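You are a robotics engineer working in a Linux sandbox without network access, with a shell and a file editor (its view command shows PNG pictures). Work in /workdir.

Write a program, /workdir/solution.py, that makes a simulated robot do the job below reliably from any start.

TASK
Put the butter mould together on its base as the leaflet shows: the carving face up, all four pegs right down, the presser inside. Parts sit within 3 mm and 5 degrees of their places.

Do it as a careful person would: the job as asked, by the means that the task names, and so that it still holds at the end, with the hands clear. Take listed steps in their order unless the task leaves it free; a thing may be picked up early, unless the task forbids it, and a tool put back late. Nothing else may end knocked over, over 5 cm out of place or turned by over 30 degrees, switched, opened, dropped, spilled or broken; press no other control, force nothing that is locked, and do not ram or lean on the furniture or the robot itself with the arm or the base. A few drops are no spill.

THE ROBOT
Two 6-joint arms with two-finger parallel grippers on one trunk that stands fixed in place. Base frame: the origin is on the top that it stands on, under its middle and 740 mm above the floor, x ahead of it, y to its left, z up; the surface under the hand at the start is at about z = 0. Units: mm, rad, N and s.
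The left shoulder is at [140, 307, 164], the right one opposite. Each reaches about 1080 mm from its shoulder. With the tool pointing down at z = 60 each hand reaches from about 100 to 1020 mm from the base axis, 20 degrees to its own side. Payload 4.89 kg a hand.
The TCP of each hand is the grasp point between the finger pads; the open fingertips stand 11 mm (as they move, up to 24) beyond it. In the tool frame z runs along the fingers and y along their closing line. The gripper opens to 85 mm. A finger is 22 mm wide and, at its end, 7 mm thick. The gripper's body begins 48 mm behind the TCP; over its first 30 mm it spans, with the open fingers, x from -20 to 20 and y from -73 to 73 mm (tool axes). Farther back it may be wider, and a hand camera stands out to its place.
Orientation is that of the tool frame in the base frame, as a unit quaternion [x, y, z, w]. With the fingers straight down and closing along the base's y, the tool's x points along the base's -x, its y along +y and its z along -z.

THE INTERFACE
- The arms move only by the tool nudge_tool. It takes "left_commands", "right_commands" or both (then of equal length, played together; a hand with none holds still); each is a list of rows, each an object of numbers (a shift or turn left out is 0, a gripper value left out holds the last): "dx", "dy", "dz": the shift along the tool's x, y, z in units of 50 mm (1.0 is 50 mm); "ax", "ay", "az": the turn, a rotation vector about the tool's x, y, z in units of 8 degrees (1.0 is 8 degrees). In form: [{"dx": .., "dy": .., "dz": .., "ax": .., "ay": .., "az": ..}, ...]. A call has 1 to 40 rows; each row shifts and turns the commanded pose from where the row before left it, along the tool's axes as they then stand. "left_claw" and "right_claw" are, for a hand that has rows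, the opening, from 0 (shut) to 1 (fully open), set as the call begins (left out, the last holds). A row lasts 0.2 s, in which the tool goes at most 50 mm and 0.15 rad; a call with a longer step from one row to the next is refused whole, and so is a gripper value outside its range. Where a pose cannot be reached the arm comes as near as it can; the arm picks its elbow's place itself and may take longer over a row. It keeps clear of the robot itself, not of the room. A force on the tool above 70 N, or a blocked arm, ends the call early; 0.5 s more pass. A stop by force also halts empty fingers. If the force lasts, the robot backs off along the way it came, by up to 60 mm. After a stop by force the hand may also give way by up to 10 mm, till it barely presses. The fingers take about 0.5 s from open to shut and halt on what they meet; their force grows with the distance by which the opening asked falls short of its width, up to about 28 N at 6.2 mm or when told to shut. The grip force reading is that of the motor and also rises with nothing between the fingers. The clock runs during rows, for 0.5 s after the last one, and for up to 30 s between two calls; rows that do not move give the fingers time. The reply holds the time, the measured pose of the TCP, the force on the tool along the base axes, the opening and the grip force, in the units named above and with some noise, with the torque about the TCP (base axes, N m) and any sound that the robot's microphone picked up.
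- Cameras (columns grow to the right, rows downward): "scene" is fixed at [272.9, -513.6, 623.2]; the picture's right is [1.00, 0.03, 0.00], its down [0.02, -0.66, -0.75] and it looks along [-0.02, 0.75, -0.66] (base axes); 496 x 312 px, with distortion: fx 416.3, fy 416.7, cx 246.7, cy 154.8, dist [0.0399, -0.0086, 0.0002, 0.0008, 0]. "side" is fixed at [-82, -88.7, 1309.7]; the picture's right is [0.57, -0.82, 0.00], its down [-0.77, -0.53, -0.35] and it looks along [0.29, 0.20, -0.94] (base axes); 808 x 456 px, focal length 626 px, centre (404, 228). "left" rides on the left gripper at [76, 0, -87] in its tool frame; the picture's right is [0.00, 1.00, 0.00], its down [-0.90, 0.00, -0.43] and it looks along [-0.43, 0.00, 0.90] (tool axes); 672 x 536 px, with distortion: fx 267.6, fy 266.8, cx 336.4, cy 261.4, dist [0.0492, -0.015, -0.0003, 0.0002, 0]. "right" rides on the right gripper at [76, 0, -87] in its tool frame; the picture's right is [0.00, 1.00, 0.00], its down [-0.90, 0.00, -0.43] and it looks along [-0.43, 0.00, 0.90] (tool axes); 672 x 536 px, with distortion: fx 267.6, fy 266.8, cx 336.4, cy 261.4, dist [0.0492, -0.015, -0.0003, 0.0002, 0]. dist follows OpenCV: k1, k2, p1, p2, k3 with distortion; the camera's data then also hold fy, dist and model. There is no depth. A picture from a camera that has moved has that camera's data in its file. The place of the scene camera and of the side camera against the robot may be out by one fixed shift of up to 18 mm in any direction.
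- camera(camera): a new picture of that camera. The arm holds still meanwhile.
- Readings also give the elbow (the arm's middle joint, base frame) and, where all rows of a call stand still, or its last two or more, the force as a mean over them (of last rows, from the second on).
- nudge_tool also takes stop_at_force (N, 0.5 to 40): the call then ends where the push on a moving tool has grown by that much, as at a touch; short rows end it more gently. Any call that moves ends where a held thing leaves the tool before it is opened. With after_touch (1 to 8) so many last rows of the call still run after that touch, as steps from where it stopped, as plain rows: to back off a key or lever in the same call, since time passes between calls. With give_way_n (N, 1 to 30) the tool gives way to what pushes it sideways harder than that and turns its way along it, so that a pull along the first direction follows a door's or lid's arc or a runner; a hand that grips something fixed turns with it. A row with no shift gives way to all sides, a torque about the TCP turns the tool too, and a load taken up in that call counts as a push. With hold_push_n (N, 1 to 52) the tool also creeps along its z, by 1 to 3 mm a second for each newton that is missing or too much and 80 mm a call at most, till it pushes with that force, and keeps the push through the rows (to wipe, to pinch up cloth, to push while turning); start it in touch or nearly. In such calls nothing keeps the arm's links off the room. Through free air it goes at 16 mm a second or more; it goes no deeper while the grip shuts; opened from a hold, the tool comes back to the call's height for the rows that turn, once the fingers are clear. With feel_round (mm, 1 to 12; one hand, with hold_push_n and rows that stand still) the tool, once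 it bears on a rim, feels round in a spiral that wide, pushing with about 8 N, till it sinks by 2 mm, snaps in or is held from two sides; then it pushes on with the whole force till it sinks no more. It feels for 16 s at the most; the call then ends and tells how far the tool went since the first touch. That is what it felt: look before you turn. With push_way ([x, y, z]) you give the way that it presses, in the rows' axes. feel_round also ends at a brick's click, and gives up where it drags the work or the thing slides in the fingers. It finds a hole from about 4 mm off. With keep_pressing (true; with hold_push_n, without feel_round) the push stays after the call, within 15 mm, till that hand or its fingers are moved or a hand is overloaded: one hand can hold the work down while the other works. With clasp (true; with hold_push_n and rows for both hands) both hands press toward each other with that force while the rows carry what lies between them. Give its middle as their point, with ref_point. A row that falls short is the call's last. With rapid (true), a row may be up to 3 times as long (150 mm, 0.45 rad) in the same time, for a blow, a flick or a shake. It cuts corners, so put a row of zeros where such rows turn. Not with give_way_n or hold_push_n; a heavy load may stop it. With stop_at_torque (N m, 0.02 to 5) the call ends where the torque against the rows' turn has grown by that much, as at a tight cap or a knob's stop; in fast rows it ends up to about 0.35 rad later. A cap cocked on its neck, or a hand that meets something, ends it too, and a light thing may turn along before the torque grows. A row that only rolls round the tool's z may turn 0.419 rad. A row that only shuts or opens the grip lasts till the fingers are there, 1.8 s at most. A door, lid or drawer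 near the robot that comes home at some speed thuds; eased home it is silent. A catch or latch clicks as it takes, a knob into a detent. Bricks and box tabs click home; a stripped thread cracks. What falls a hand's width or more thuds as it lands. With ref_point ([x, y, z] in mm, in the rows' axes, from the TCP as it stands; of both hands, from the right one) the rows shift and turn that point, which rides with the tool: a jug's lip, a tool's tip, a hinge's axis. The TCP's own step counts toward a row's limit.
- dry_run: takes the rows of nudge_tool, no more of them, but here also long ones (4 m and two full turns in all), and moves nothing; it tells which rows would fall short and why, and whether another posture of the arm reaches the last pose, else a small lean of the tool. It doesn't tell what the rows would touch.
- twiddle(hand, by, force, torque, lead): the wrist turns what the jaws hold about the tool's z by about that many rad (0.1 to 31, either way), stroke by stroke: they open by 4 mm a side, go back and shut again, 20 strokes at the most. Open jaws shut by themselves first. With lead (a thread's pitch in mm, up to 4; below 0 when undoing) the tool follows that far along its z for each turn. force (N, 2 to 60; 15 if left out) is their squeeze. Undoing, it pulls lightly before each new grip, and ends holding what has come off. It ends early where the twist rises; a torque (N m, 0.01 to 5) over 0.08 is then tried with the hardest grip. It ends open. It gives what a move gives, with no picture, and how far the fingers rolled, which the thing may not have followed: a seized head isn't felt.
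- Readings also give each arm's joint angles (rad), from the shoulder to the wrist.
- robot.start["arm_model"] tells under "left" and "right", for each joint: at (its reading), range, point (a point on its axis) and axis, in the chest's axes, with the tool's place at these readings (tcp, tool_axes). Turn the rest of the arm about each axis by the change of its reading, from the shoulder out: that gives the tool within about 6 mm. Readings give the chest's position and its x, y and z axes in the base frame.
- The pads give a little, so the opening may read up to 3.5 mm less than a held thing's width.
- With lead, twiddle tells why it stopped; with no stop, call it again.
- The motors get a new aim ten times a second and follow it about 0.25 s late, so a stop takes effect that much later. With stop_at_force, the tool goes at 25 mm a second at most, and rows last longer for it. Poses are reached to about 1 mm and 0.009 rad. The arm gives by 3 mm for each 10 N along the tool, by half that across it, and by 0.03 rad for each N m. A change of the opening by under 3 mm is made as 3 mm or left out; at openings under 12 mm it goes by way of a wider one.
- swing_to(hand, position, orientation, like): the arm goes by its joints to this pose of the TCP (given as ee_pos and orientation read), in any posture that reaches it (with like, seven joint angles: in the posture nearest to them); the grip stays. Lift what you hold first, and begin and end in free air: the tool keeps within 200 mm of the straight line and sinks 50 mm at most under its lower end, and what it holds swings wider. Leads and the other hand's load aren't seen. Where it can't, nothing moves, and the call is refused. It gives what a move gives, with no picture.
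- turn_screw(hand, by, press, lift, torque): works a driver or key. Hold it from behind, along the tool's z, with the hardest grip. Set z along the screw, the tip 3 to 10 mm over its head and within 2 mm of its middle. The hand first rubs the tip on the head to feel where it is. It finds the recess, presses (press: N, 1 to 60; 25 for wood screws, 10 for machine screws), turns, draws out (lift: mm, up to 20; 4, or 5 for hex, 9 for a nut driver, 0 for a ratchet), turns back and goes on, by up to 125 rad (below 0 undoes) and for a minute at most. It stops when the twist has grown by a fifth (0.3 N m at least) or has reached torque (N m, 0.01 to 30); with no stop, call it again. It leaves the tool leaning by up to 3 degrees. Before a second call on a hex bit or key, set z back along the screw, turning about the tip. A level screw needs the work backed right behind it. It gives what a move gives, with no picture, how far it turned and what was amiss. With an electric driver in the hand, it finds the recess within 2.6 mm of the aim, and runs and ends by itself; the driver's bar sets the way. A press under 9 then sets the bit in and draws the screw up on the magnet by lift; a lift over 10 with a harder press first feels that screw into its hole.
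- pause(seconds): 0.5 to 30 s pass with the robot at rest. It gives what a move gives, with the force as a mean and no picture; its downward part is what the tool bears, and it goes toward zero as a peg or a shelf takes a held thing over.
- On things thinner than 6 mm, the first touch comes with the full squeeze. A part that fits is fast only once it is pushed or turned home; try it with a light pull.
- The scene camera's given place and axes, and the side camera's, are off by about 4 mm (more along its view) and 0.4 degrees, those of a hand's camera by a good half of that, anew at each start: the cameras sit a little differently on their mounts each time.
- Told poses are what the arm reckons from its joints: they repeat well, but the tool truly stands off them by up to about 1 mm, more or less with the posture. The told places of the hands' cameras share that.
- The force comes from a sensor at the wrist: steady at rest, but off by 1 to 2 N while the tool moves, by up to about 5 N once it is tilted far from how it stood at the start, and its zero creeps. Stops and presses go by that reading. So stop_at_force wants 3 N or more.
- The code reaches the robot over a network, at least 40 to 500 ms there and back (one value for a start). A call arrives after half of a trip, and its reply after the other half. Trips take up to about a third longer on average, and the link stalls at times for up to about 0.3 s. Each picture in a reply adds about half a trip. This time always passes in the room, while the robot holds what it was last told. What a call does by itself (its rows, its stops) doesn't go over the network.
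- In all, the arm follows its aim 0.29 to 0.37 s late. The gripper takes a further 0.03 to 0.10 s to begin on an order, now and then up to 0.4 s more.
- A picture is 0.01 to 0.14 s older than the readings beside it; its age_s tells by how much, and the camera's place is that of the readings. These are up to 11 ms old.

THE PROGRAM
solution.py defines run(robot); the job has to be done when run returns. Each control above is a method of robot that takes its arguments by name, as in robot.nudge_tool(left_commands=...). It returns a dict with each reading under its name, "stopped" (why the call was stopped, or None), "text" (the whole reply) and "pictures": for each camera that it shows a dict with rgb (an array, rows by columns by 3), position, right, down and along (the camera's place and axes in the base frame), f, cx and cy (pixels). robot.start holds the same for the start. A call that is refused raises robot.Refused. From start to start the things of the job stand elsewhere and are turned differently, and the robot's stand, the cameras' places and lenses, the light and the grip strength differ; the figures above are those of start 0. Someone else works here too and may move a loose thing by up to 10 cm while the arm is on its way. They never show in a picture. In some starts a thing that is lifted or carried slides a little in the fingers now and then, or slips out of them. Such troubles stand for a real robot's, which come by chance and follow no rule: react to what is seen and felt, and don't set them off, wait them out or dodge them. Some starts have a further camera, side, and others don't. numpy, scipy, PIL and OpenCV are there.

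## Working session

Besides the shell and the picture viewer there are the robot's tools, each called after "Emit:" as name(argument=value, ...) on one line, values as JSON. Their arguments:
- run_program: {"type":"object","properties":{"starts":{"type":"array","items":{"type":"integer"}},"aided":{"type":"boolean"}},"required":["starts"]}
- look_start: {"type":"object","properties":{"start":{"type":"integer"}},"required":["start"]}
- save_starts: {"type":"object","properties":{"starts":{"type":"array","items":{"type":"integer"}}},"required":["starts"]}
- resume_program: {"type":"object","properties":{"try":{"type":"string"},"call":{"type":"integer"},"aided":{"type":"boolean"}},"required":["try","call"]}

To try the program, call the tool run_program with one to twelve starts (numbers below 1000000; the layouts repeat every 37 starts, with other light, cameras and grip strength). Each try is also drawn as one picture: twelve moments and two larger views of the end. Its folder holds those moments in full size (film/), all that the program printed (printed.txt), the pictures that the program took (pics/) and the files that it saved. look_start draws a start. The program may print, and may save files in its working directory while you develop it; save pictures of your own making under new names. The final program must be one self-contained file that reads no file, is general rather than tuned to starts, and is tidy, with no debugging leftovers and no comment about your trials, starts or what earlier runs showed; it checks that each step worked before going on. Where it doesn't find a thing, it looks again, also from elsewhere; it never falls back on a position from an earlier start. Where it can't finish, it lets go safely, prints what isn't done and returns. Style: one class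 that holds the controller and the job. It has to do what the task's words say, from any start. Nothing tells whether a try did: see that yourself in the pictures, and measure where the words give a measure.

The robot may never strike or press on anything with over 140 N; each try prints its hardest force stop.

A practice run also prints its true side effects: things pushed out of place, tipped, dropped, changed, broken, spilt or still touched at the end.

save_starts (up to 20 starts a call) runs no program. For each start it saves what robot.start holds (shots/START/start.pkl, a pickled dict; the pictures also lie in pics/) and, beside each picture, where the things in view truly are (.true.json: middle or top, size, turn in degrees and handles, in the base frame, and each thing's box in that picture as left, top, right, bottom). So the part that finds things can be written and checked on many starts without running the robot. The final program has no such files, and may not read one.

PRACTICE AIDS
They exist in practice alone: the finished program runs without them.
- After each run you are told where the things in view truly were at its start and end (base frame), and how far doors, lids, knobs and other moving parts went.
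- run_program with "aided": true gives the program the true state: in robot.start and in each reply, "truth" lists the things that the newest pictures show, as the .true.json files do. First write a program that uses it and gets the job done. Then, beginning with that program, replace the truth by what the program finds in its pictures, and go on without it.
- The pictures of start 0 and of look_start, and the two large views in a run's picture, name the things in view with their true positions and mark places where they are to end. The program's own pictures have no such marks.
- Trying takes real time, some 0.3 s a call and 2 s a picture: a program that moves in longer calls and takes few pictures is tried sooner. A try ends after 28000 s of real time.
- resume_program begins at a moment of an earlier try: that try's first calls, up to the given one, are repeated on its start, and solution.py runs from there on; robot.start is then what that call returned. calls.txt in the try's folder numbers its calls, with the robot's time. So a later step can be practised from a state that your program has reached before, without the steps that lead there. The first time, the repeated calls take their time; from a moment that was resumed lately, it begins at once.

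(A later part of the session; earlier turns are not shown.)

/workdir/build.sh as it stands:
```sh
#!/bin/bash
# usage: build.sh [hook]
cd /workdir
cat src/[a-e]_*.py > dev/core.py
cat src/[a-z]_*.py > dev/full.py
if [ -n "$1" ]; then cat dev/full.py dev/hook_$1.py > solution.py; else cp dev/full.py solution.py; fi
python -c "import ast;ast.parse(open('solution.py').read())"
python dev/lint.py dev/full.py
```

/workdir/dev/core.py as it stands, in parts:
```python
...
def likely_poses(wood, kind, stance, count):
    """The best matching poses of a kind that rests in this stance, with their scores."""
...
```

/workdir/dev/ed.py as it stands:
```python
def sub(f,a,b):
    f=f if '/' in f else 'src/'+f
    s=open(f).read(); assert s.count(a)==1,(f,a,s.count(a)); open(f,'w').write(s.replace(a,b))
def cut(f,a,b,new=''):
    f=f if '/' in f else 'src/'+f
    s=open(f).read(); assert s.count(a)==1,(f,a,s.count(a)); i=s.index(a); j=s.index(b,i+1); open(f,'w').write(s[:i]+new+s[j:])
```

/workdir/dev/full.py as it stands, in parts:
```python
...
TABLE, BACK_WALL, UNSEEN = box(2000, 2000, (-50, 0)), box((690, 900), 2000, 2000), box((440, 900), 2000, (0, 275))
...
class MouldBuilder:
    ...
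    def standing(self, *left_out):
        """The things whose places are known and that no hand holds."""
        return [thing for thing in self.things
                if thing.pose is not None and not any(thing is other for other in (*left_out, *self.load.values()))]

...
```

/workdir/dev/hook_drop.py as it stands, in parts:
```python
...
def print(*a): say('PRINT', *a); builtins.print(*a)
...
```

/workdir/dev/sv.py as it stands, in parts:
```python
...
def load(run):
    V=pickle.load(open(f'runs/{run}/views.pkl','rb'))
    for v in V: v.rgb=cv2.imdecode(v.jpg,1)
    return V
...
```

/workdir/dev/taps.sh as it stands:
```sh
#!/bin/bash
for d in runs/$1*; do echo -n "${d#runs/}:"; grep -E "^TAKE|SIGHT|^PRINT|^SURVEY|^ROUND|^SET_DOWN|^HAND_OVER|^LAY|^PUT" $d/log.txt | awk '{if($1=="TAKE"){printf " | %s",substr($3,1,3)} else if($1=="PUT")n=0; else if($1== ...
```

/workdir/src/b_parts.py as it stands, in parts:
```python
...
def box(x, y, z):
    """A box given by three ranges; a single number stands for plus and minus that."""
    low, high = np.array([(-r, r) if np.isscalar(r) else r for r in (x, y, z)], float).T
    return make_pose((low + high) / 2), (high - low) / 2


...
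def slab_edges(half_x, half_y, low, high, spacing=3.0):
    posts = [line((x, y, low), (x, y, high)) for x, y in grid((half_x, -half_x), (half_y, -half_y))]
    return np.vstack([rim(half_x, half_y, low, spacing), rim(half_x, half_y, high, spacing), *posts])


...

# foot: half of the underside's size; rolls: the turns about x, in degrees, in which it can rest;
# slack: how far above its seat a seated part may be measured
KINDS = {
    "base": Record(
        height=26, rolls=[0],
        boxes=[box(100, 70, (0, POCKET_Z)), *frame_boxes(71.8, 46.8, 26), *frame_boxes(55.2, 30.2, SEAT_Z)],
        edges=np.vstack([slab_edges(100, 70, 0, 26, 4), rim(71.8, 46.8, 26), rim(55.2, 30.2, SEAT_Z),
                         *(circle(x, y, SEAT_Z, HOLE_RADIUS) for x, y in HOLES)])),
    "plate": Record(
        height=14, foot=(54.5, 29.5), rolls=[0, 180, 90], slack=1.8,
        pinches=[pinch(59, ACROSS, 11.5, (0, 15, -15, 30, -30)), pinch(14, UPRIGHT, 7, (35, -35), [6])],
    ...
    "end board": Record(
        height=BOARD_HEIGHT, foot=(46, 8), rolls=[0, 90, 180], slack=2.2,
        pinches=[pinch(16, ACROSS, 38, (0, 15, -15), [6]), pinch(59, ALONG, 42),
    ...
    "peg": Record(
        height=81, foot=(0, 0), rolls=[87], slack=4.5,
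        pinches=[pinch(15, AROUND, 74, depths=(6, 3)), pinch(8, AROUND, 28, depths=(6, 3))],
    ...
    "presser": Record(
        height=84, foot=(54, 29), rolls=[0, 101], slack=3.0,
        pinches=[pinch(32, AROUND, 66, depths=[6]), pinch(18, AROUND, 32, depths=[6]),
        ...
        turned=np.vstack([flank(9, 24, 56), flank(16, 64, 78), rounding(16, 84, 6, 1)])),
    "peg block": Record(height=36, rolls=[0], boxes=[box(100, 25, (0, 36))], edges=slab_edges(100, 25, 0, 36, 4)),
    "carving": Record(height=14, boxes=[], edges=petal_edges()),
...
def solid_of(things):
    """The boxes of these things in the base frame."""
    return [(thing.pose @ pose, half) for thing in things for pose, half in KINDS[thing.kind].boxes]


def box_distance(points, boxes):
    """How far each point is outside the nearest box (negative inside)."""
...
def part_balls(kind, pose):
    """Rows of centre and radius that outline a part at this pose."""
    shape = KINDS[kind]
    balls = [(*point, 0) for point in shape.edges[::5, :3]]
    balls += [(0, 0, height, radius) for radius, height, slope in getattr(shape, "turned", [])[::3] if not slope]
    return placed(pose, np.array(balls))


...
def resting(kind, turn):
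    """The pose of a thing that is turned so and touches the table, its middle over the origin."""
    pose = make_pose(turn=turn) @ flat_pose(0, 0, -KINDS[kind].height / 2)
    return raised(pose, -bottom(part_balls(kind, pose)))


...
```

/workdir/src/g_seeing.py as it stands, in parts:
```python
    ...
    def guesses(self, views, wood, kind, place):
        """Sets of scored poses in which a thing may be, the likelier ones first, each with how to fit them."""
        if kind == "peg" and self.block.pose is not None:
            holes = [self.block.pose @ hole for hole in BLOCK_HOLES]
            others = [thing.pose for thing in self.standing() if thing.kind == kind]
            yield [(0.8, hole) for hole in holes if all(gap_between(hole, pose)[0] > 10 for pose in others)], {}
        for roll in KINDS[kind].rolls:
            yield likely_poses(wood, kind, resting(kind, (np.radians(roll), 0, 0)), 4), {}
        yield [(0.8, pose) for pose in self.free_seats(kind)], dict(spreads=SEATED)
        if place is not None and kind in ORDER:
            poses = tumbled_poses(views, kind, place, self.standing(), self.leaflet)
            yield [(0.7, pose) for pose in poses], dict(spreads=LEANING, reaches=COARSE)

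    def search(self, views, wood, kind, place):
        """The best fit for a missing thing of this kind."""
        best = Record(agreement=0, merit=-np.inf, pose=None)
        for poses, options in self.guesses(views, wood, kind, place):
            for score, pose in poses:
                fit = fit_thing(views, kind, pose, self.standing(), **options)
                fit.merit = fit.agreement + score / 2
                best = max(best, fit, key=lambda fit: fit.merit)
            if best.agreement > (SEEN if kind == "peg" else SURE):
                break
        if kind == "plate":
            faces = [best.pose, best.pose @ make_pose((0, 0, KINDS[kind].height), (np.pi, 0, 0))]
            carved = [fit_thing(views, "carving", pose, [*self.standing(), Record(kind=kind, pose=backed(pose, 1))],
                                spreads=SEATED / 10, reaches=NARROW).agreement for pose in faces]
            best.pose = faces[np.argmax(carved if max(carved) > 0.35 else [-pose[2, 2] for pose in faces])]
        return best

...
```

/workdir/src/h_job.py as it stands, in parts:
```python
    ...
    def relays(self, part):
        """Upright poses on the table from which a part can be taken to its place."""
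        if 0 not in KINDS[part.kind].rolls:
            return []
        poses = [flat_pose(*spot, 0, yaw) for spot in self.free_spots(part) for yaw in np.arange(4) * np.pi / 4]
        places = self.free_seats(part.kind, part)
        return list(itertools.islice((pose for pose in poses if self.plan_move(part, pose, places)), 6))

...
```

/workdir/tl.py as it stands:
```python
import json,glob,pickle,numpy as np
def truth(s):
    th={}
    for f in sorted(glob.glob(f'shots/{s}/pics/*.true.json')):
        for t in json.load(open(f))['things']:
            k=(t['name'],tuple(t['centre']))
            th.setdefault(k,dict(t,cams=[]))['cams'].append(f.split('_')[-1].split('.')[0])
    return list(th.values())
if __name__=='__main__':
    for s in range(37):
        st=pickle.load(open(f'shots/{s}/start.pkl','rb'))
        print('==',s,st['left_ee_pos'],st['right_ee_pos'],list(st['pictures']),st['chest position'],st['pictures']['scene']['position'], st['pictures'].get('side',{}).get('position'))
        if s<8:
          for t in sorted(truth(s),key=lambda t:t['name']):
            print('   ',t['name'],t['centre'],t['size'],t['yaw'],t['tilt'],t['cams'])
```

Emit:
run_program(starts=[24,34,35,37,38,39], aided=true)

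```text
start 24: the program ran to its end; ended at 731 s after 327 calls; force stops 0; side effects: none; picture: runs/028_start24/film.png
truly, at the start (base frame, mm): mould base middle [237.0, 190.0, 13.0], turned 109.0 degrees; carved plate middle [300.0, 437.0, 7.0], turned -11.0 degrees; end board middle [317.0, -185.0, 28.0], turned -40.0 degrees; side board middle [418.0, 84.0, 28.0], turned -41.0 degrees; end board middle [151.0, -48.0, 28.0], turned -116.0 degrees; side board middle [511.0, 356.0, 28.0], turned -148.0 degrees; corner peg middle [436.0, -21.0, 49.0], turned -93.0 degrees; corner peg middle [433.0, -70.0, 49.0], turned -93.0 degrees; corner peg middle [431.0, -120.0, 49.0], turned -93.0 degrees; corner peg middle [428.0, -170.0, 49.0], turned -93.0 degrees; butter presser middle [215.0, -192.0, 42.0], turned 73.0 degrees; leaflet middle [602.0, 41.0, 133.0], turned -92.0 degrees; peg block middle [432.0, -95.0, 18.0], turned -93.0 degrees; buttermilk basin middle [650.0, -360.0, 43.0], turned -90.0 degrees
truly, at the end (base frame, mm): mould base middle [238.0, 190.0, 13.0], turned 110.0 degrees; carved plate middle [238.0, 190.0, 25.0], turned -71.0 degrees; end board middle [217.0, 250.0, 50.0], turned 19.0 degrees; side board middle [201.0, 178.0, 50.0], turned -70.0 degrees; end board middle [259.0, 131.0, 50.0], turned -160.0 degrees; side board middle [274.0, 203.0, 50.0], turned 110.0 degrees; corner peg middle [223.0, 118.0, 53.0], turned -127.0 degrees; corner peg middle [294.0, 143.0, 53.0], turned -36.0 degrees; corner peg middle [252.0, 262.0, 53.0], turned -71.0 degrees; corner peg middle [181.0, 237.0, 53.0], turned -82.0 degrees; butter presser middle [238.0, 190.0, 74.0], turned -71.0 degrees
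dropped presser
The mould is put together.

start 34: the program ran to its end; ended at 940 s after 397 calls; force stops 0; side effects: none; picture: runs/028_start34/film.png
truly, at the start (base frame, mm): mould base middle [315.0, 180.0, 13.0], turned -90.0 degrees; carved plate middle [303.0, 361.0, 7.0], turned 16.0 degrees; end board middle [175.0, 57.0, 28.0], turned 49.0 degrees; side board middle [110.0, 264.0, 28.0], turned 170.0 degrees; end board middle [454.0, 176.0, 28.0], turned -171.0 degrees; side board middle [307.0, 524.0, 28.0], turned 75.0 degrees; corner peg middle [399.0, 22.0, 49.0], turned -129.0 degrees; corner peg middle [367.0, -17.0, 49.0], turned -129.0 degrees; corner peg middle [336.0, -56.0, 49.0], turned -129.0 degrees; corner peg middle [305.0, -95.0, 49.0], turned -129.0 degrees; butter presser middle [327.0, -283.0, 42.0], turned 21.0 degrees; buttermilk basin middle [650.0, -310.0, 43.0], turned -90.0 degrees; leaflet middle [642.0, 190.0, 133.0], turned -96.0 degrees; peg block middle [352.0, -36.0, 18.0], turned -129.0 degrees
truly, at the end (base frame, mm): mould base middle [316.0, 179.0, 13.0], turned -90.0 degrees; carved plate middle [317.0, 179.0, 25.0], turned -90.0 degrees; end board middle [317.0, 242.0, 50.0], turned 0.0 degrees; side board middle [355.0, 179.0, 50.0], turned 90.0 degrees; end board middle [317.0, 116.0, 50.0], turned -180.0 degrees; side board middle [278.0, 179.0, 50.0], turned 90.0 degrees; corner peg middle [279.0, 116.0, 53.0], turned -157.0 degrees; corner peg middle [355.0, 116.0, 53.0], turned -11.0 degrees; corner peg middle [354.0, 242.0, 53.0], turned 177.0 degrees; corner peg middle [278.0, 242.0, 53.0], turned -88.0 degrees; butter presser middle [445.0, 185.0, 32.0], turned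 16.0 degrees
dropped presser
the presser can't be reached
the presser can't be reached
the presser can't be reached
the presser can't be reached
the presser can't be reached
the presser can't be reached
Not in place: presser

start 35: the program ran to its end; ended at 705 s after 328 calls; force stops 0; side effects: none; picture: runs/028_start35/film.png
truly, at the start (base frame, mm): mould base middle [282.0, 107.0, 13.0], turned -126.0 degrees; carved plate middle [153.0, 313.0, 7.0], turned -176.0 degrees; end board middle [119.0, -70.0, 28.0], turned 74.0 degrees; side board middle [295.0, 318.0, 28.0], turned 99.0 degrees; end board middle [419.0, -116.0, 28.0], turned -83.0 degrees; side board middle [536.0, 277.0, 28.0], turned 10.0 degrees; corner peg middle [339.0, -65.0, 49.0], turned -91.0 degrees; corner peg middle [338.0, -115.0, 49.0], turned -91.0 degrees; corner peg middle [336.0, -165.0, 49.0], turned -91.0 degrees; corner peg middle [335.0, -215.0, 49.0], turned -91.0 degrees; butter presser middle [216.0, -345.0, 42.0], turned -56.0 degrees; buttermilk basin middle [650.0, -410.0, 43.0], turned -90.0 degrees; leaflet middle [636.0, -7.0, 133.0], turned -94.0 degrees; chicory canister middle [690.0, -730.0, 67.0], turned -82.0 degrees; peg block middle [337.0, -140.0, 18.0], turned -91.0 degrees; cocoa canister middle [690.0, -855.0, 57.0], turned -96.0 degrees
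truly, at the end (base frame, mm): mould base middle [282.0, 107.0, 13.0], turned -126.0 degrees; carved plate middle [282.0, 106.0, 25.0], turned 54.0 degrees; end board middle [246.0, 56.0, 50.0], turned 144.0 degrees; side board middle [251.0, 130.0, 50.0], turned 54.0 degrees; end board middle [320.0, 158.0, 50.0], turned -36.0 degrees; side board middle [313.0, 84.0, 50.0], turned 54.0 degrees; corner peg middle [215.0, 79.0, 53.0], turned 178.0 degrees; corner peg middle [276.0, 33.0, 53.0], turned 155.0 degrees; corner peg middle [289.0, 181.0, 53.0], turned -112.0 degrees; corner peg middle [350.0, 136.0, 53.0], turned 131.0 degrees; butter presser middle [283.0, 107.0, 74.0], turned 54.0 degrees
dropped presser
The mould is put together.

start 37: the program ran to its end; ended at 887 s after 347 calls; force stops 0; side effects: none; picture: runs/028_start37/film.png
truly, at the start (base frame, mm): mould base middle [276.0, 218.0, 13.0], turned 13.0 degrees; carved plate middle [19.0, 102.0, 7.0], turned 5.0 degrees; end board middle [140.0, 54.0, 28.0], turned 22.0 degrees; side board middle [276.0, 403.0, 28.0], turned -58.0 degrees; end board middle [115.0, 245.0, 28.0], turned -55.0 degrees; side board middle [414.0, 447.0, 28.0], turned 93.0 degrees; corner peg middle [334.0, 76.0, 49.0], turned -67.0 degrees; corner peg middle [353.0, 30.0, 49.0], turned -67.0 degrees; corner peg middle [373.0, -16.0, 49.0], turned -67.0 degrees; corner peg middle [392.0, -62.0, 49.0], turned -67.0 degrees; butter presser middle [164.0, -69.0, 42.0], turned 32.0 degrees; leaflet middle [549.0, 130.0, 133.0], turned -90.0 degrees; peg block middle [363.0, 7.0, 18.0], turned -67.0 degrees; buttermilk basin middle [550.0, -310.0, 43.0], turned -90.0 degrees; butter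 paddle middle [430.0, 624.0, 7.0], turned 93.0 degrees
truly, at the end (base frame, mm): mould base middle [276.0, 219.0, 13.0], turned 13.0 degrees; carved plate middle [276.0, 219.0, 25.0], turned 13.0 degrees; end board middle [338.0, 232.0, 50.0], turned 103.0 degrees; side board middle [268.0, 256.0, 50.0], turned 13.0 degrees; end board middle [214.0, 204.0, 50.0], turned -77.0 degrees; side board middle [284.0, 181.0, 50.0], turned 13.0 degrees; corner peg middle [223.0, 167.0, 53.0], turned -80.0 degrees; corner peg middle [329.0, 270.0, 53.0], turned -77.0 degrees; corner peg middle [346.0, 195.0, 53.0], turned -78.0 degrees; corner peg middle [206.0, 242.0, 53.0], turned -19.0 degrees; butter presser middle [276.0, 219.0, 74.0], turned -167.0 degrees
dropped presser
The mould is put together.

start 38: the program ran to its end; ended at 880 s after 348 calls; force stops 0; side effects: none; picture: runs/028_start38/film.png
truly, at the start (base frame, mm): mould base middle [348.0, 104.0, 13.0], turned 87.0 degrees; carved plate middle [115.0, 219.0, 7.0], turned -165.0 degrees; end board middle [120.0, 28.0, 28.0], turned 129.0 degrees; side board middle [251.0, 386.0, 28.0], turned -149.0 degrees; end board middle [13.0, -127.0, 28.0], turned 176.0 degrees; side board middle [409.0, 311.0, 28.0], turned 6.0 degrees; corner peg middle [343.0, -76.0, 49.0], turned -77.0 degrees; corner peg middle [355.0, -125.0, 49.0], turned -77.0 degrees; corner peg middle [367.0, -173.0, 49.0], turned -77.0 degrees; corner peg middle [378.0, -222.0, 49.0], turned -77.0 degrees; butter presser middle [324.0, -356.0, 42.0], turned 79.0 degrees; leaflet middle [611.0, 50.0, 133.0], turned -90.0 degrees; buttermilk basin middle [600.0, -410.0, 43.0], turned -90.0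 degrees; chicory canister middle [640.0, -730.0, 67.0], turned -82.0 degrees; peg block middle [361.0, -149.0, 18.0], turned -77.0 degrees
truly, at the end (base frame, mm): mould base middle [348.0, 105.0, 13.0], turned 88.0 degrees; carved plate middle [348.0, 105.0, 25.0], turned 88.0 degrees; end board middle [346.0, 42.0, 50.0], turned -1.0 degrees; side board middle [386.0, 104.0, 50.0], turned -92.0 degrees; end board middle [350.0, 168.0, 50.0], turned 178.0 degrees; side board middle [310.0, 106.0, 50.0], turned -92.0 degrees; corner peg middle [384.0, 41.0, 53.0], turned -2.0 degrees; corner peg middle [308.0, 43.0, 53.0], turned 16.0 degrees; corner peg middle [388.0, 167.0, 53.0], turned 56.0 degrees; corner peg middle [312.0, 169.0, 53.0], turned -32.0 degrees; butter presser middle [349.0, 105.0, 74.0], turned 88.0 degrees
dropped peg
The mould is put together.

start 39: the program ran to its end; ended at 701 s after 324 calls; force stops 0; side effects: none; picture: runs/028_start39/film.png
truly, at the start (base frame, mm): mould base middle [164.0, 2.0, 13.0], turned -101.0 degrees; carved plate middle [93.0, 287.0, 7.0], turned 170.0 degrees; end board middle [316.0, -2.0, 28.0], turned 147.0 degrees; side board middle [370.0, 94.0, 28.0], turned -170.0 degrees; end board middle [414.0, -166.0, 28.0], turned 96.0 degrees; side board middle [317.0, 238.0, 28.0], turned -115.0 degrees; corner peg middle [358.0, -129.0, 49.0], turned -95.0 degrees; corner peg middle [354.0, -178.0, 49.0], turned -95.0 degrees; corner peg middle [350.0, -228.0, 49.0], turned -95.0 degrees; corner peg middle [346.0, -278.0, 49.0], turned -95.0 degrees; butter presser middle [85.0, -247.0, 42.0], turned 13.0 degrees; leaflet middle [592.0, 44.0, 133.0], turned -92.0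 degrees; buttermilk basin middle [600.0, -460.0, 43.0], turned -90.0 degrees; peg block middle [352.0, -203.0, 18.0], turned -95.0 degrees; chicory canister middle [640.0, -780.0, 67.0], turned -82.0 degrees
truly, at the end (base frame, mm): mould base middle [165.0, 1.0, 13.0], turned -101.0 degrees; carved plate middle [165.0, 1.0, 25.0], turned -101.0 degrees; end board middle [177.0, 64.0, 50.0], turned 169.0 degrees; side board middle [202.0, -5.0, 50.0], turned -101.0 degrees; end board middle [152.0, -61.0, 50.0], turned -10.0 degrees; side board middle [127.0, 8.0, 50.0], turned -101.0 degrees; corner peg middle [115.0, -53.0, 53.0], turned -131.0 degrees; corner peg middle [139.0, 71.0, 53.0], turned -112.0 degrees; corner peg middle [190.0, -67.0, 53.0], turned 90.0 degrees; corner peg middle [214.0, 57.0, 53.0], turned 0.0 degrees; butter presser middle [165.0, 3.0, 74.0], turned 79.0 degrees
the end board isn't where it was
the peg isn't seen to sit right
dropped presser
The mould is put together.
```

```bash
cd /workdir; dev/taps.sh 028; grep -h "SEARCH presser" runs/028*/log.txt | tail -12; cat dev/t36.py; grep -B12 "end board isn't where" runs/028_start39/log.txt | grep -v TEXT | cut -c1-150
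```

```text
028_start24: SURVEY | pla 0.6 | end 0.6 | end -0.0 | sid 0.2 | sid 0.9 | peg 1.2 | peg 0.3 | peg 0.7 | peg 0.7 | pre [ dropped presser] ROUND | pre -0.3 ROUND [ The mould is put together.]
028_start34: SURVEY | pla 0.3 | end 0.4 | end 1.7 | sid -0.3 | sid 0.3 | peg 2.0 | peg 1.4 | peg 1.1 | peg 1.0 | pre [ dropped presser] ROUND SURVEY ROUND [ the presser can't be reached] ROUND [ the presser can't be reached] ROUND [ the presser can't be reached] ROUND [ the presser can't be reached] ROUND [ the presser can't be reached] ROUND [ the presser can't be reached] [ Not in place: presser]
028_start35: SURVEY | pla 4.2 1.4 | end 0.1 | end 0.6 | sid -0.0 | sid 0.4 | peg 0.2 | peg 0.3 | peg 0.3 | peg 0.1 | pre [ dropped presser] ROUND | pre -0.0 ROUND [ The mould is put together.]
028_start37: SURVEY | pla 0.2 | end 0.5 | end 0.2 | sid -0.1 | sid 0.6 | peg 0.2 | peg -0.4 | peg 0.1 | peg -0.2 | pre [ dropped presser] ROUND | pre HAND_OVER 4.0 -0.9 ROUND [ The mould is put together.]
028_start38: SURVEY | pla 0.4 | end 0.4 | end -0.3 | sid 0.1 | sid 0.2 | peg -0.1 | peg [ dropped peg] ROUND | peg HAND_OVER HAND_OVER 2.3 | peg -0.3 | peg 0.4 | pre -0.4 ROUND [ The mould is put together.]
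028_start39: SURVEY ROUND | pla 0.3 | end -0.1 | end 0.6 | sid -0.1 [ the end board isn't where it was] ROUND | sid 0.1 | peg 0.7 [ the peg isn't seen to sit right] ROUND | peg -0.9 | peg -1.0 | peg -1.1 | pre [ dropped presser] ROUND [ The mould is put together.]
    SEARCH presser a0.74 m1.09 at [229.17 189.33  99.98] up [-0.17 -0.58  0.8 ]
    SEARCH presser a0.95 m1.40 at [ 327.53 -283.66   42.77] up [0. 0. 1.]
    SEARCH presser a0.56 m0.91 at [325.55 191.03   7.71] up [-0.    0.16 -0.99]
    SEARCH presser a0.35 m0.75 at [316.82 178.06  72.37] up [-0.02  0.05  1.  ]
    SEARCH presser a0.86 m1.21 at [355.52 206.61 -34.71] up [-0.24  0.   -0.97]
    SEARCH presser a0.87 m1.31 at [ 215.84 -345.88   42.23] up [0. 0. 1.]
    SEARCH presser a0.79 m1.14 at [272.66 110.59 101.13] up [-0.61 -0.02  0.8 ]
    SEARCH presser a0.91 m1.38 at [164.17 -69.11  42.55] up [ 0. -0.  1.]
    SEARCH presser a0.80 m1.15 at [258.73 253.07  87.17] up [-0.55  0.82  0.13]
    SEARCH presser a0.93 m1.40 at [ 324.14 -355.98   42.08] up [-0. -0.  1.]
    SEARCH presser a0.86 m1.27 at [  84.87 -247.08   42.85] up [0. 0. 1.]
    SEARCH presser a0.78 m1.18 at [165.31   1.93  73.35] up [0. 0. 1.]
"""why can't a part be taken"""
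from common import *
from t9 import room
from collections import Counter
run,k,idx=sys.argv[1],int(sys.argv[2]),sys.argv[3]
S=pickle.load(open(f'runs/{run}/stocks.pkl','rb'))[k]
th=[t for t in S.things if t.pose is not None]
p=[t for t in th if t.kind==idx and t.seat is None][0]; print(p.pose.round(2))
R=room(int(run.split('start')[1])%37)
sets={'room':R,'leaflet':solid_of([S.leaflet]),**{f'{t.kind}{i}':solid_of([t]) for i,t in enumerate(th) if t is not p}}
rm=Record(boxes=sum(sets.values(),[]),leeway={h:leeway(h,PARKS[0],R) for h in HANDS})
for g in grasps(p.kind):
    T=p.pose@g.tool
    if tilt(T)<STEEPEST:
        b=placed(T,hand_balls(g.width+FINGER_ROOM)); gaps={n:(box_distance(b[:,:3],x)-b[:,3]).min() for n,x in sets.items()}; n=min(gaps,key=gaps.get)
        if gaps[n]>-14: print(g.width,'c%.0f'%g.cost,'tilt %.0f'%np.degrees(tilt(T)),n,'%.1f'%gaps[n],[awkwardness(h,p.kind,p.pose,g,rm) for h in HANDS])
    fit v44 end board a0.33 n52 at [153.06 -60.44  22.2 ] step [-1.29 -0.02  0.02 -0.    0.   -0.1 ]
    SIGHT side board h -0.1 [-0.86  0.11 -0.18 -0.18 -0.1   0.39]
  #150 t357.7 l rows4 {'left_cl': 0.27} pos [203.7   2.2  78. ] F [0.1 0.  0.1] w 23.0 g 0 
  #151 t359.6 l rows6  pos [203.7   2.7 113.8] F [0.9 0.6 0. ] w 23.0 g 0 
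  #152 look v45
    fit v45 base a0.90 n163 at [165.34   0.26  -0.08] step [-0.07 -0.04  0.08 -0.02  0.04 -0.  ]
    fit v45 side board a0.95 n141 at [202.32  -7.38  21.61] step [-0.52  0.16 -0.45 -0.14 -0.61  0.34]
    SEAT side board [0.86 0.14 0.62] True
    fit v45 base a0.96 n154 at [165.34   0.25  -0.07] step [-0.   -0.    0.01 -0.02  0.02  0.01]
    fit v45 plate a0.92 n82 at [164.86   1.85  17.07] step [-1.45 -0.66  0.11 -0.01  0.   -0.29]
    fit v45 end board a0.65 n12 at [177.19  62.91  21.1 ] step [ 0.   -0.5   0.01  0.    0.    0.37]
    fit v45 end board a0.24 n85 at [154.33 -60.19  22.7 ] step [-0.12  0.52  0.4   0.    0.04  0.08]
PRINT the end board isn't where it was
```

View /workdir/runs/028_start34/film.png

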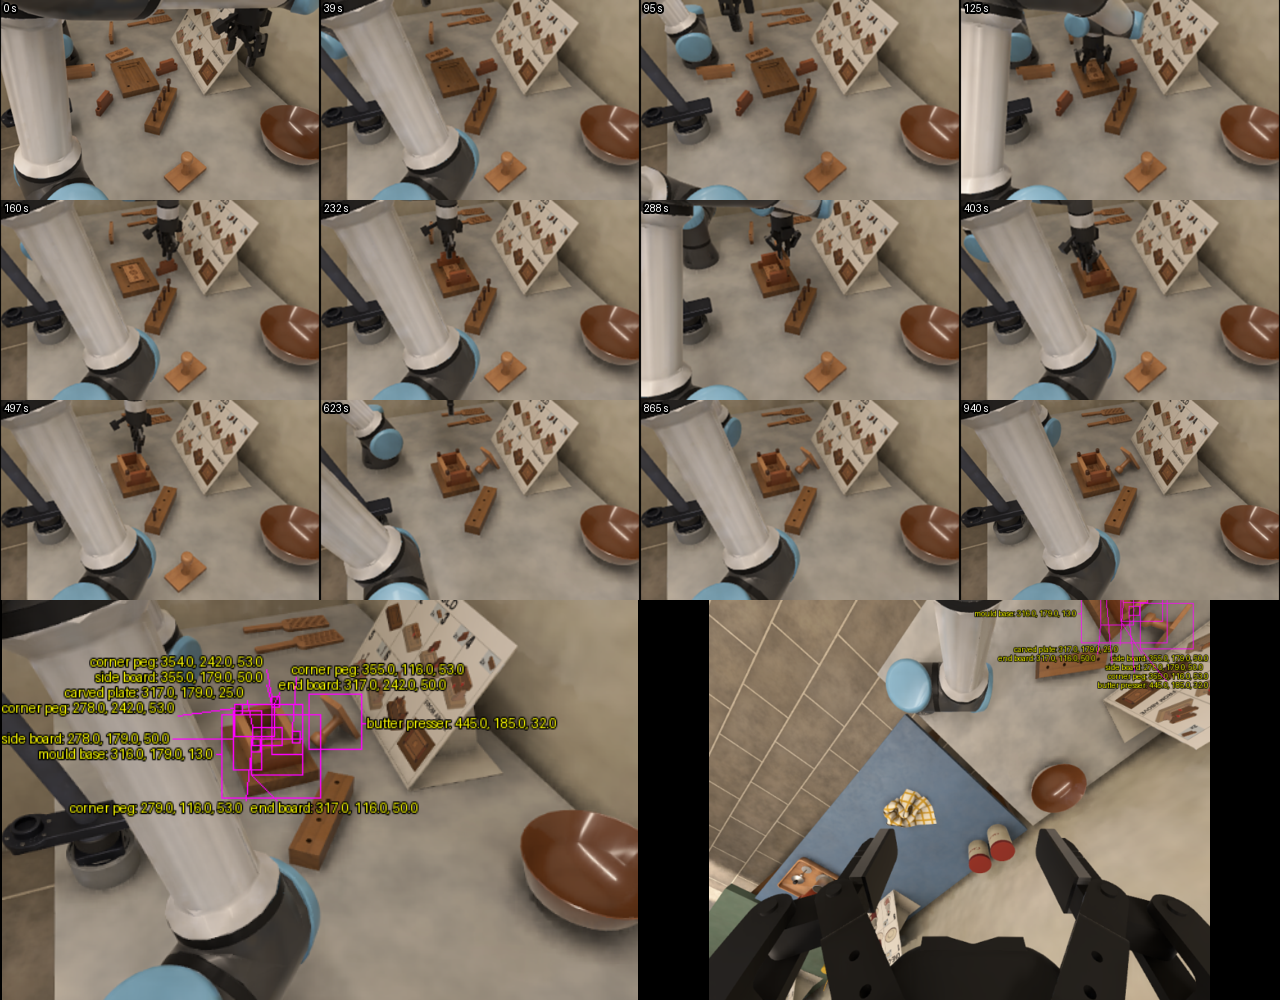

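```bash
cd /workdir && sed -n '/^DROP/,$p' runs/028_start34/log.txt | grep -E "STOCK|SEARCH|presser|ROUND" | head -20; cat dev/t33.py dev/common.py dev/t34.py dev/mkcases.py
```

```text
DROP presser [-8.8  36.17]
PRINT dropped presser
ROUND [313.5 217.5 209.9]
STOCK views [78, 79, 80, 81, 82, 83]
    SEARCH presser a0.56 m0.91 at [325.55 191.03   7.71] up [-0.    0.16 -0.99]
   took 16 s missing ['presser'] undone ['presser'] wall 899.0
STOCK views [84, 85, 86, 87, 88, 89, 90, 91, 92, 93, 94, 95]
    SEARCH presser a0.35 m0.75 at [316.82 178.06  72.37] up [-0.02  0.05  1.  ]
   took 10 s missing ['presser'] undone ['presser'] wall 899.0
ROUND [316.82 178.06  72.37]
STOCK views [96, 97, 98, 99, 100, 101]
    SEARCH presser a0.86 m1.21 at [355.52 206.61 -34.71] up [-0.24  0.   -0.97]
   took 11 s missing [] undone ['presser'] wall 899.0
FETCH presser
RELAYS presser
PRINT the presser can't be reached
ROUND [355.52 206.61 -34.71]
STOCK views [102, 103, 104, 105, 106, 107]
    refit presser a0.59 n162 at [355.22 208.67 -34.29] step [ 2.03 -0.4  -0.33 -0.02  0.05  0.17]
   took 2 s missing [] undone ['presser'] wall 899.0
"""t33.py RUN stock name: crops round the true place of the loose part"""
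from common import *
from sv import load, draw, sheet
def crops(run,k,kind,n=3):
    V=load(run); S=pickle.load(open(f'runs/{run}/stocks.pkl','rb'))[k]
    th=[t for t in S.things if t.pose is not None]
    T=[t['centre'] for i in S.views for t in V[i].truth if NAMES.get(t['name'])==kind and all(norm(middle(o)-t['centre'])>8 for o in th if o.kind==kind)][0]
    ims=[]
    for i in S.views[::2][:n]:
        v=V[i]; c=pixels_of(v,np.array(T)).astype(int); x0=int(np.clip(c[0]-115,0,672-230)); y0=int(np.clip(c[1]-75,0,536-150))
        ims.append(draw(v,(x0,y0,x0+230,y0+150),2,False))
    return ims
if __name__=='__main__':
    a=sys.argv[1:]; ims=[]
    for i in range(0,len(a),3): ims+=crops(a[i],int(a[i+1]),a[i+2])
    sheet(ims)
import sys,pickle,time,glob,re; sys.path[:0]=['.','dev']
from core import *
from tl import truth
np.set_printoptions(suppress=True,linewidth=200,precision=2)
NAMES={'mould base':'base','carved plate':'plate','end board':'end board','side board':'side board','corner peg':'peg','butter presser':'presser','peg block':'peg block','leaflet':'leaflet'}
def true_things(s):
    out=[]
    for t in truth(s%37):
        if t['name'] in NAMES:
            T=flat_pose(*t['centre'][:2],t['foot_top_z'][0],np.radians(t['yaw']))
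            if t['name']=='leaflet': T=T@flat_pose(0,-96.5)
            out.append(Record(kind=NAMES[t['name']],pose=T))
    if not any(t.kind=='peg block' for t in out):
        P=[t.pose for t in out if t.kind=='peg']; c=np.mean([p[:2,3] for p in P],0); out.append(Record(kind='peg block',pose=flat_pose(*c,0,yaw_of(P[0]))))
    return out
def err(T,kind,TT):
    return min((round(float(norm(T[:2,3]-t.pose[:2,3])),1),round(float((np.degrees(yaw_of(T)-yaw_of(t.pose))+90)%180-90),1)) for t in TT if t.kind==kind)
def surveys(pat='runs/0[01][09]_*/views.pkl'):
    for f in sorted(glob.glob(pat)):
        yield int(re.search(r'start(\d+)',f).group(1)),[prepare(v) for v in pickle.load(open(f,'rb'))]
def yaw_of(T): return np.arctan2(T[1,0],T[0,0])
from common import *
import core, multiprocessing as mp
if len(sys.argv)>1 and sys.argv[1].endswith('.py'): exec(open(sys.argv.pop(1)).read(),vars(core))
def get(f):
    c=pickle.load(open(f,'rb'))
    for v in c.views:
        prepare(v)
        if v.load:
            for pose,half in solid_of([Record(kind=v.load.kind,pose=v.tool@v.load.grip)]): blank(v,v.free,carry(pose,half*grid(SIGNS,SIGNS,SIGNS)))
    return c
def one(f):
    cv2.setNumThreads(1); c=get(f); t0=time.time()
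    P=core.tumbled_poses(c.views,c.kind,c.focus,c.known,c.leaflet); t1=time.time()-t0
    fits=[fit_thing(c.views,c.kind,p,c.known,spreads=LEANING,reaches=COARSE) for p in P]
    good=[norm(middle(x)-c.truth['centre'])<2.5 and abs(np.degrees(np.arccos(x.pose[2,2]))-c.truth['tilt'])<3 for x in fits]
    g=[x.agreement for x,o in zip(fits,good) if o]; b=[x.agreement for x,o in zip(fits,good) if not o]
    return f"{f[9:-4].replace('start','')} {c.kind[:4]} r{good.index(True) if g else '-'} x{len(g)} {max(g,default=0):.2f}/{max(b,default=0):.2f}",t1
if __name__=='__main__':
    with mp.Pool(2) as p: R=p.map(one,sorted(f for a in (sys.argv[1:] or ['']) for f in glob.glob(f'cases/*{a}*.pkl')))
    print(' | '.join(r for r,_ in R)); print('missed',sum('r-' in r for r,_ in R),'of',len(R),'time %.1f'%np.mean([t for _,t in R]))
"""mkcases.py PATTERN: stores every look-round in which a part is missing or misplaced"""
from common import *
from sv import load
import os
os.makedirs('cases',exist_ok=True)
for d in sorted(glob.glob(f'runs/{sys.argv[1]}')):
    run=d[5:]; V=load(run); n=0
    for k,S in enumerate(pickle.load(open(f'{d}/stocks.pkl','rb'))):
        if S.focus is None or len(S.views)>6 or len(S.views)<3 or n>=3: continue
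        th=[t for i,t in enumerate(S.things) if t.pose is not None and i not in S.held]
        TT={(t['name'],tuple(t['centre'])):t for i in S.views for t in V[i].truth if NAMES.get(t['name']) in ('plate','end board','side board','peg','presser')}.values()
        loose=[t for t in TT if t['centre'][2]<110 and norm(t['centre'][:2]-S.focus[:2])<150 and all(norm(middle(o)-t['centre'])>6 for o in th if o.kind==NAMES[t['name']])]
        allT={(t['name'],tuple(t['centre'])):t for i in S.views for t in V[i].truth}.values()
        known=[o for o in th if o.kind in('base','peg block') or norm(middle(o)[:2]-S.focus[:2])>200 or any(norm(middle(o)-t['centre'])<6 for t in allT)]
        for t in loose[:1]:
            views=[Record(**{a:b for a,b in vars(V[i]).items() if a not in('fits','jpg','truth')}) for i in S.views]
            pickle.dump(Record(views=views,known=known,kind=NAMES[t['name']],truth=t,focus=S.focus,leaflet=S.leaflet),open(f'cases/{run}_{k}.pkl','wb')); n+=1
            print(run,k,t['name'],t['centre'],t['tilt'])
```

```bash
cd /workdir && python dev/sv.py 028_start34 78 79 80 81 82 83 -n; python - <<'E'
import sys; sys.path[:0]=['dev']
from common import *
from sv import load
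V=load('028_start34'); print([t for t in V[80].truth if 'presser' in t['name']])
E
```

```text
[{'name': 'butter presser', 'centre': [445.0, 185.0, 32.0], 'size': [108.0, 58.0, 84.0], 'yaw': 16.0, 'tilt': 120, 'foot_top_z': [-36.0, 100.0]}]
```

View /workdir/a.jpg

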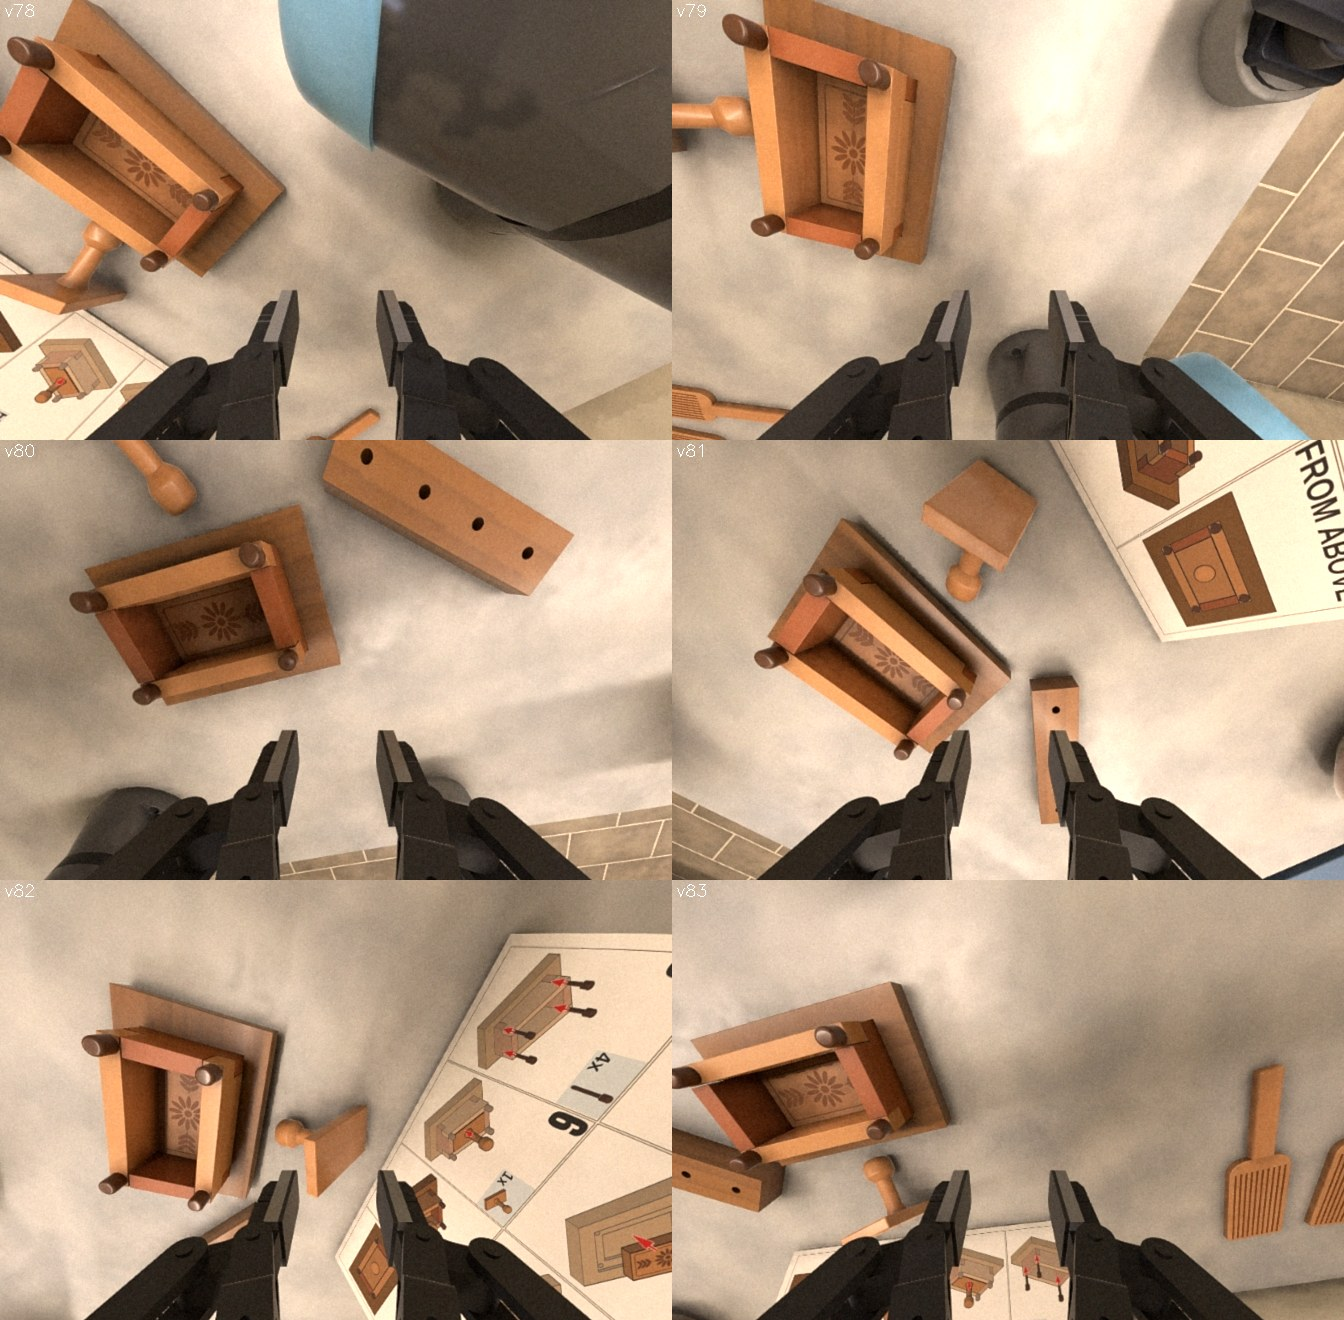

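```bash
cd /workdir && grep -n "rolls\|resting(" src/*.py && python - <<'E'
import sys; sys.path[:0]=['dev']
from ed import *
f='src/b_parts.py'
sub(f,"rolls: the turns about x, in degrees, in which it can rest;","stances: the turns about x and y, in degrees, in which it can rest;")
sub(f,"height=26, rolls=[0],","height=26, stances=[(0, 0)],")
sub(f,"rolls=[0, 180, 90]","stances=[(0, 0), (180, 0), (90, 0)]")
s=open(f).read().replace("rolls=[0, 90, 180]","stances=[(0, 0), (90, 0), (180, 0)]"); open(f,'w').write(s)
sub(f,"rolls=[87]","stances=[(87, 0)]")
sub(f,"rolls=[0, 101]","stances=[(0, 0), (101, 0), (0, 120)]")
sub(f,"""Record(height=36, rolls=[0], boxes=[box(100, 25, (0, 36))], edges=slab_edges(100, 25, 0, 36, 4)),""","""Record(
        height=36, stances=[(0, 0)], boxes=[box(100, 25, (0, 36))], edges=slab_edges(100, 25, 0, 36, 4)),""")
sub('src/h_job.py',"if 0 not in KINDS[part.kind].rolls:","if (0, 0) not in KINDS[part.kind].stances:")
g='src/g_seeing.py'
sub(g,"""        for roll in KINDS[kind].rolls:
            yield likely_poses(wood, kind, resting(kind, (np.radians(roll), 0, 0)), 4), {}""","""        for stance in KINDS[kind].stances:
            yield likely_poses(wood, kind, resting(kind, np.radians((*stance, 0))), 4), {}""")
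sub(g,"""        best = Record(agreement=0, merit=-np.inf, pose=None)
""","""        best = Record(agreement=0, merit=-np.inf, pose=None)
        solids = [TABLE] + ([] if kind in ("peg", "peg block") else solid_of(self.standing()))
""")
sub(g,"""                fit.merit = fit""","""                if box_distance(part_balls(kind, fit.pose)[:, :3], solids).min() < -5:
                    fit.agreement = 0
                fit.merit = fit""")
E
./build.sh log; ls dev; cat dev/t3[0-2].py | head -60
```

```text
src/b_parts.py:90:# foot: half of the underside's size; rolls: the turns about x, in degrees, in which it can rest;
src/b_parts.py:94:        height=26, rolls=[0],
src/b_parts.py:99:        height=14, foot=(54.5, 29.5), rolls=[0, 180, 90], slack=1.8,
src/b_parts.py:104:        height=BOARD_HEIGHT, foot=(46, 8), rolls=[0, 90, 180], slack=2.2,
src/b_parts.py:111:        height=BOARD_HEIGHT, foot=(54.5, 8), rolls=[0, 90, 180], slack=2.2,
src/b_parts.py:118:        height=81, foot=(0, 0), rolls=[87], slack=4.5,
src/b_parts.py:125:        height=84, foot=(54, 29), rolls=[0, 101], slack=3.0,
src/b_parts.py:131:    "peg block": Record(height=36, rolls=[0], boxes=[box(100, 25, (0, 36))], edges=slab_edges(100, 25, 0, 36, 4)),
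src/b_parts.py:178:def resting(kind, turn):
src/e_zgrasps.py:127:        pose = flat_pose(*spot, CRUISE_HEIGHT + 15, yaw) @ resting(kind, turn)
src/g_seeing.py:145:        for roll in KINDS[kind].rolls:
src/g_seeing.py:146:            yield likely_poses(wood, kind, resting(kind, (np.radians(roll), 0, 0)), 4), {}
src/h_job.py:177:        if 0 not in KINDS[part.kind].rolls:
long 664; long 715; 
chk.py
common.py
core.py
drop_part.py
ed.py
fingers.py
full.py
hook_drop.py
hook_log.py
hook_probe.py
hook_survey.py
kin.py
leaf.py
lib0.py
lint.py
meas.py
meas2.py
mkcases.py
mkdrop.sh
moves.py
mv.py
probe.py
sv.py
t1.py
t10.py
t11.py
t12.py
t13.py
t14.py
t15.py
t16.py
t17.py
t18.py
t19.py
t2.py
t20.py
t21.py
t22.py
t23.py
t24.py
t3.py
t30.py
t31.py
t32.py
t33.py
t34.py
t35.py
t36.py
t4.py
t5.py
t6.py
t7.py
t8.py
t9.py
taps.sh
tr.py
tri.py
from common import *
H={'base':26,'plate':14,'end board':55,'side board':55,'peg':89,'presser':84,'peg block':36}
for s in range(37):
    o=[]
    for t in true_things(s):
        if t.kind not in H or H[t.kind]<50: continue
        for h in HANDS:
            p=t.pose[:3,3]*MIRROR[h]-SHOULDER
            r=norm(p[:2])
            if r<270: o.append(f'{t.kind}/{h[0]} r{r:.0f} b{np.degrees(np.arctan2(p[1],p[0])):.0f}')
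    if o: print(s,'; '.join(o))
from common import *
for r in ['023_start2','023_start7','023_start23']:
    V=pickle.load(open(f'runs/{r}/views.pkl','rb'))
    print(r); last=None
    for v in V[:30] if r!='023_start7' else V[:13]:
        j=v.joints['right']
        if last is None or abs(j-last).max()>0.1: print('  v',v.n,'bearing %.0f lift %.2f'%(np.degrees(j[0])+90,j[1]),end=';')
        last=j
    print()
"""t32.py RUN stock kind: general search on a logged stock"""
from common import *
import core
from sv import load, draw, sheet
run,k,kind=sys.argv[1],int(sys.argv[2]),sys.argv[3]
V=load(run); S=pickle.load(open(f'runs/{run}/stocks.pkl','rb'))[k]
views=[prepare(V[i]) for i in S.views]
for v in views:
    if v.load:
        for pose,half in solid_of([Record(kind=v.load.kind,pose=v.tool@v.load.grip)]): blank(v,v.free,carry(pose,half*grid(SIGNS,SIGNS,SIGNS)))
th=[t for i,t in enumerate(S.things) if t.pose is not None and i not in S.held]
known=[t for t in th if (lambda f:f.count<100 or f.agreement>0.5)(fit_thing(views,t.kind,t.pose,[o for o in th if o is not t]))]
print(S.views,S.focus,'lost',[t.kind for t in th if not any(t is k for k in known)])
print([(t['centre'],t['yaw'],t['tilt']) for t in views[0].truth if NAMES.get(t['name'])==kind])
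t0=time.time(); P=tumbled_poses(views,kind,S.focus,known); print('%.1f s'%(time.time()-t0))
fits=[]
for s,p in enumerate(P):
    f=fit_thing(views,kind,p,known,spreads=LEANING,reaches=COARSE); fits.append(f)
    print('%.2f a%.2f n%d'%(s,f.agreement,f.count),middle(f),f.pose[:3,2],np.array(gap_between(p,f.pose))*[1,57])
print('%.1f s'%(time.time()-t0))
b=max(fits,key=lambda f:f.agreement)
ims=[]
for v in views:
    c=pixels_of(v,middle(b)).astype(int); x0=int(np.clip(c[0]-115,0,672-230)); y0=int(np.clip(c[1]-90,0,536-180))
    ims.append(draw(v,(x0,y0,x0+230,y0+180),2,True,[(None,b,known,None)]))
sheet(ims)
```

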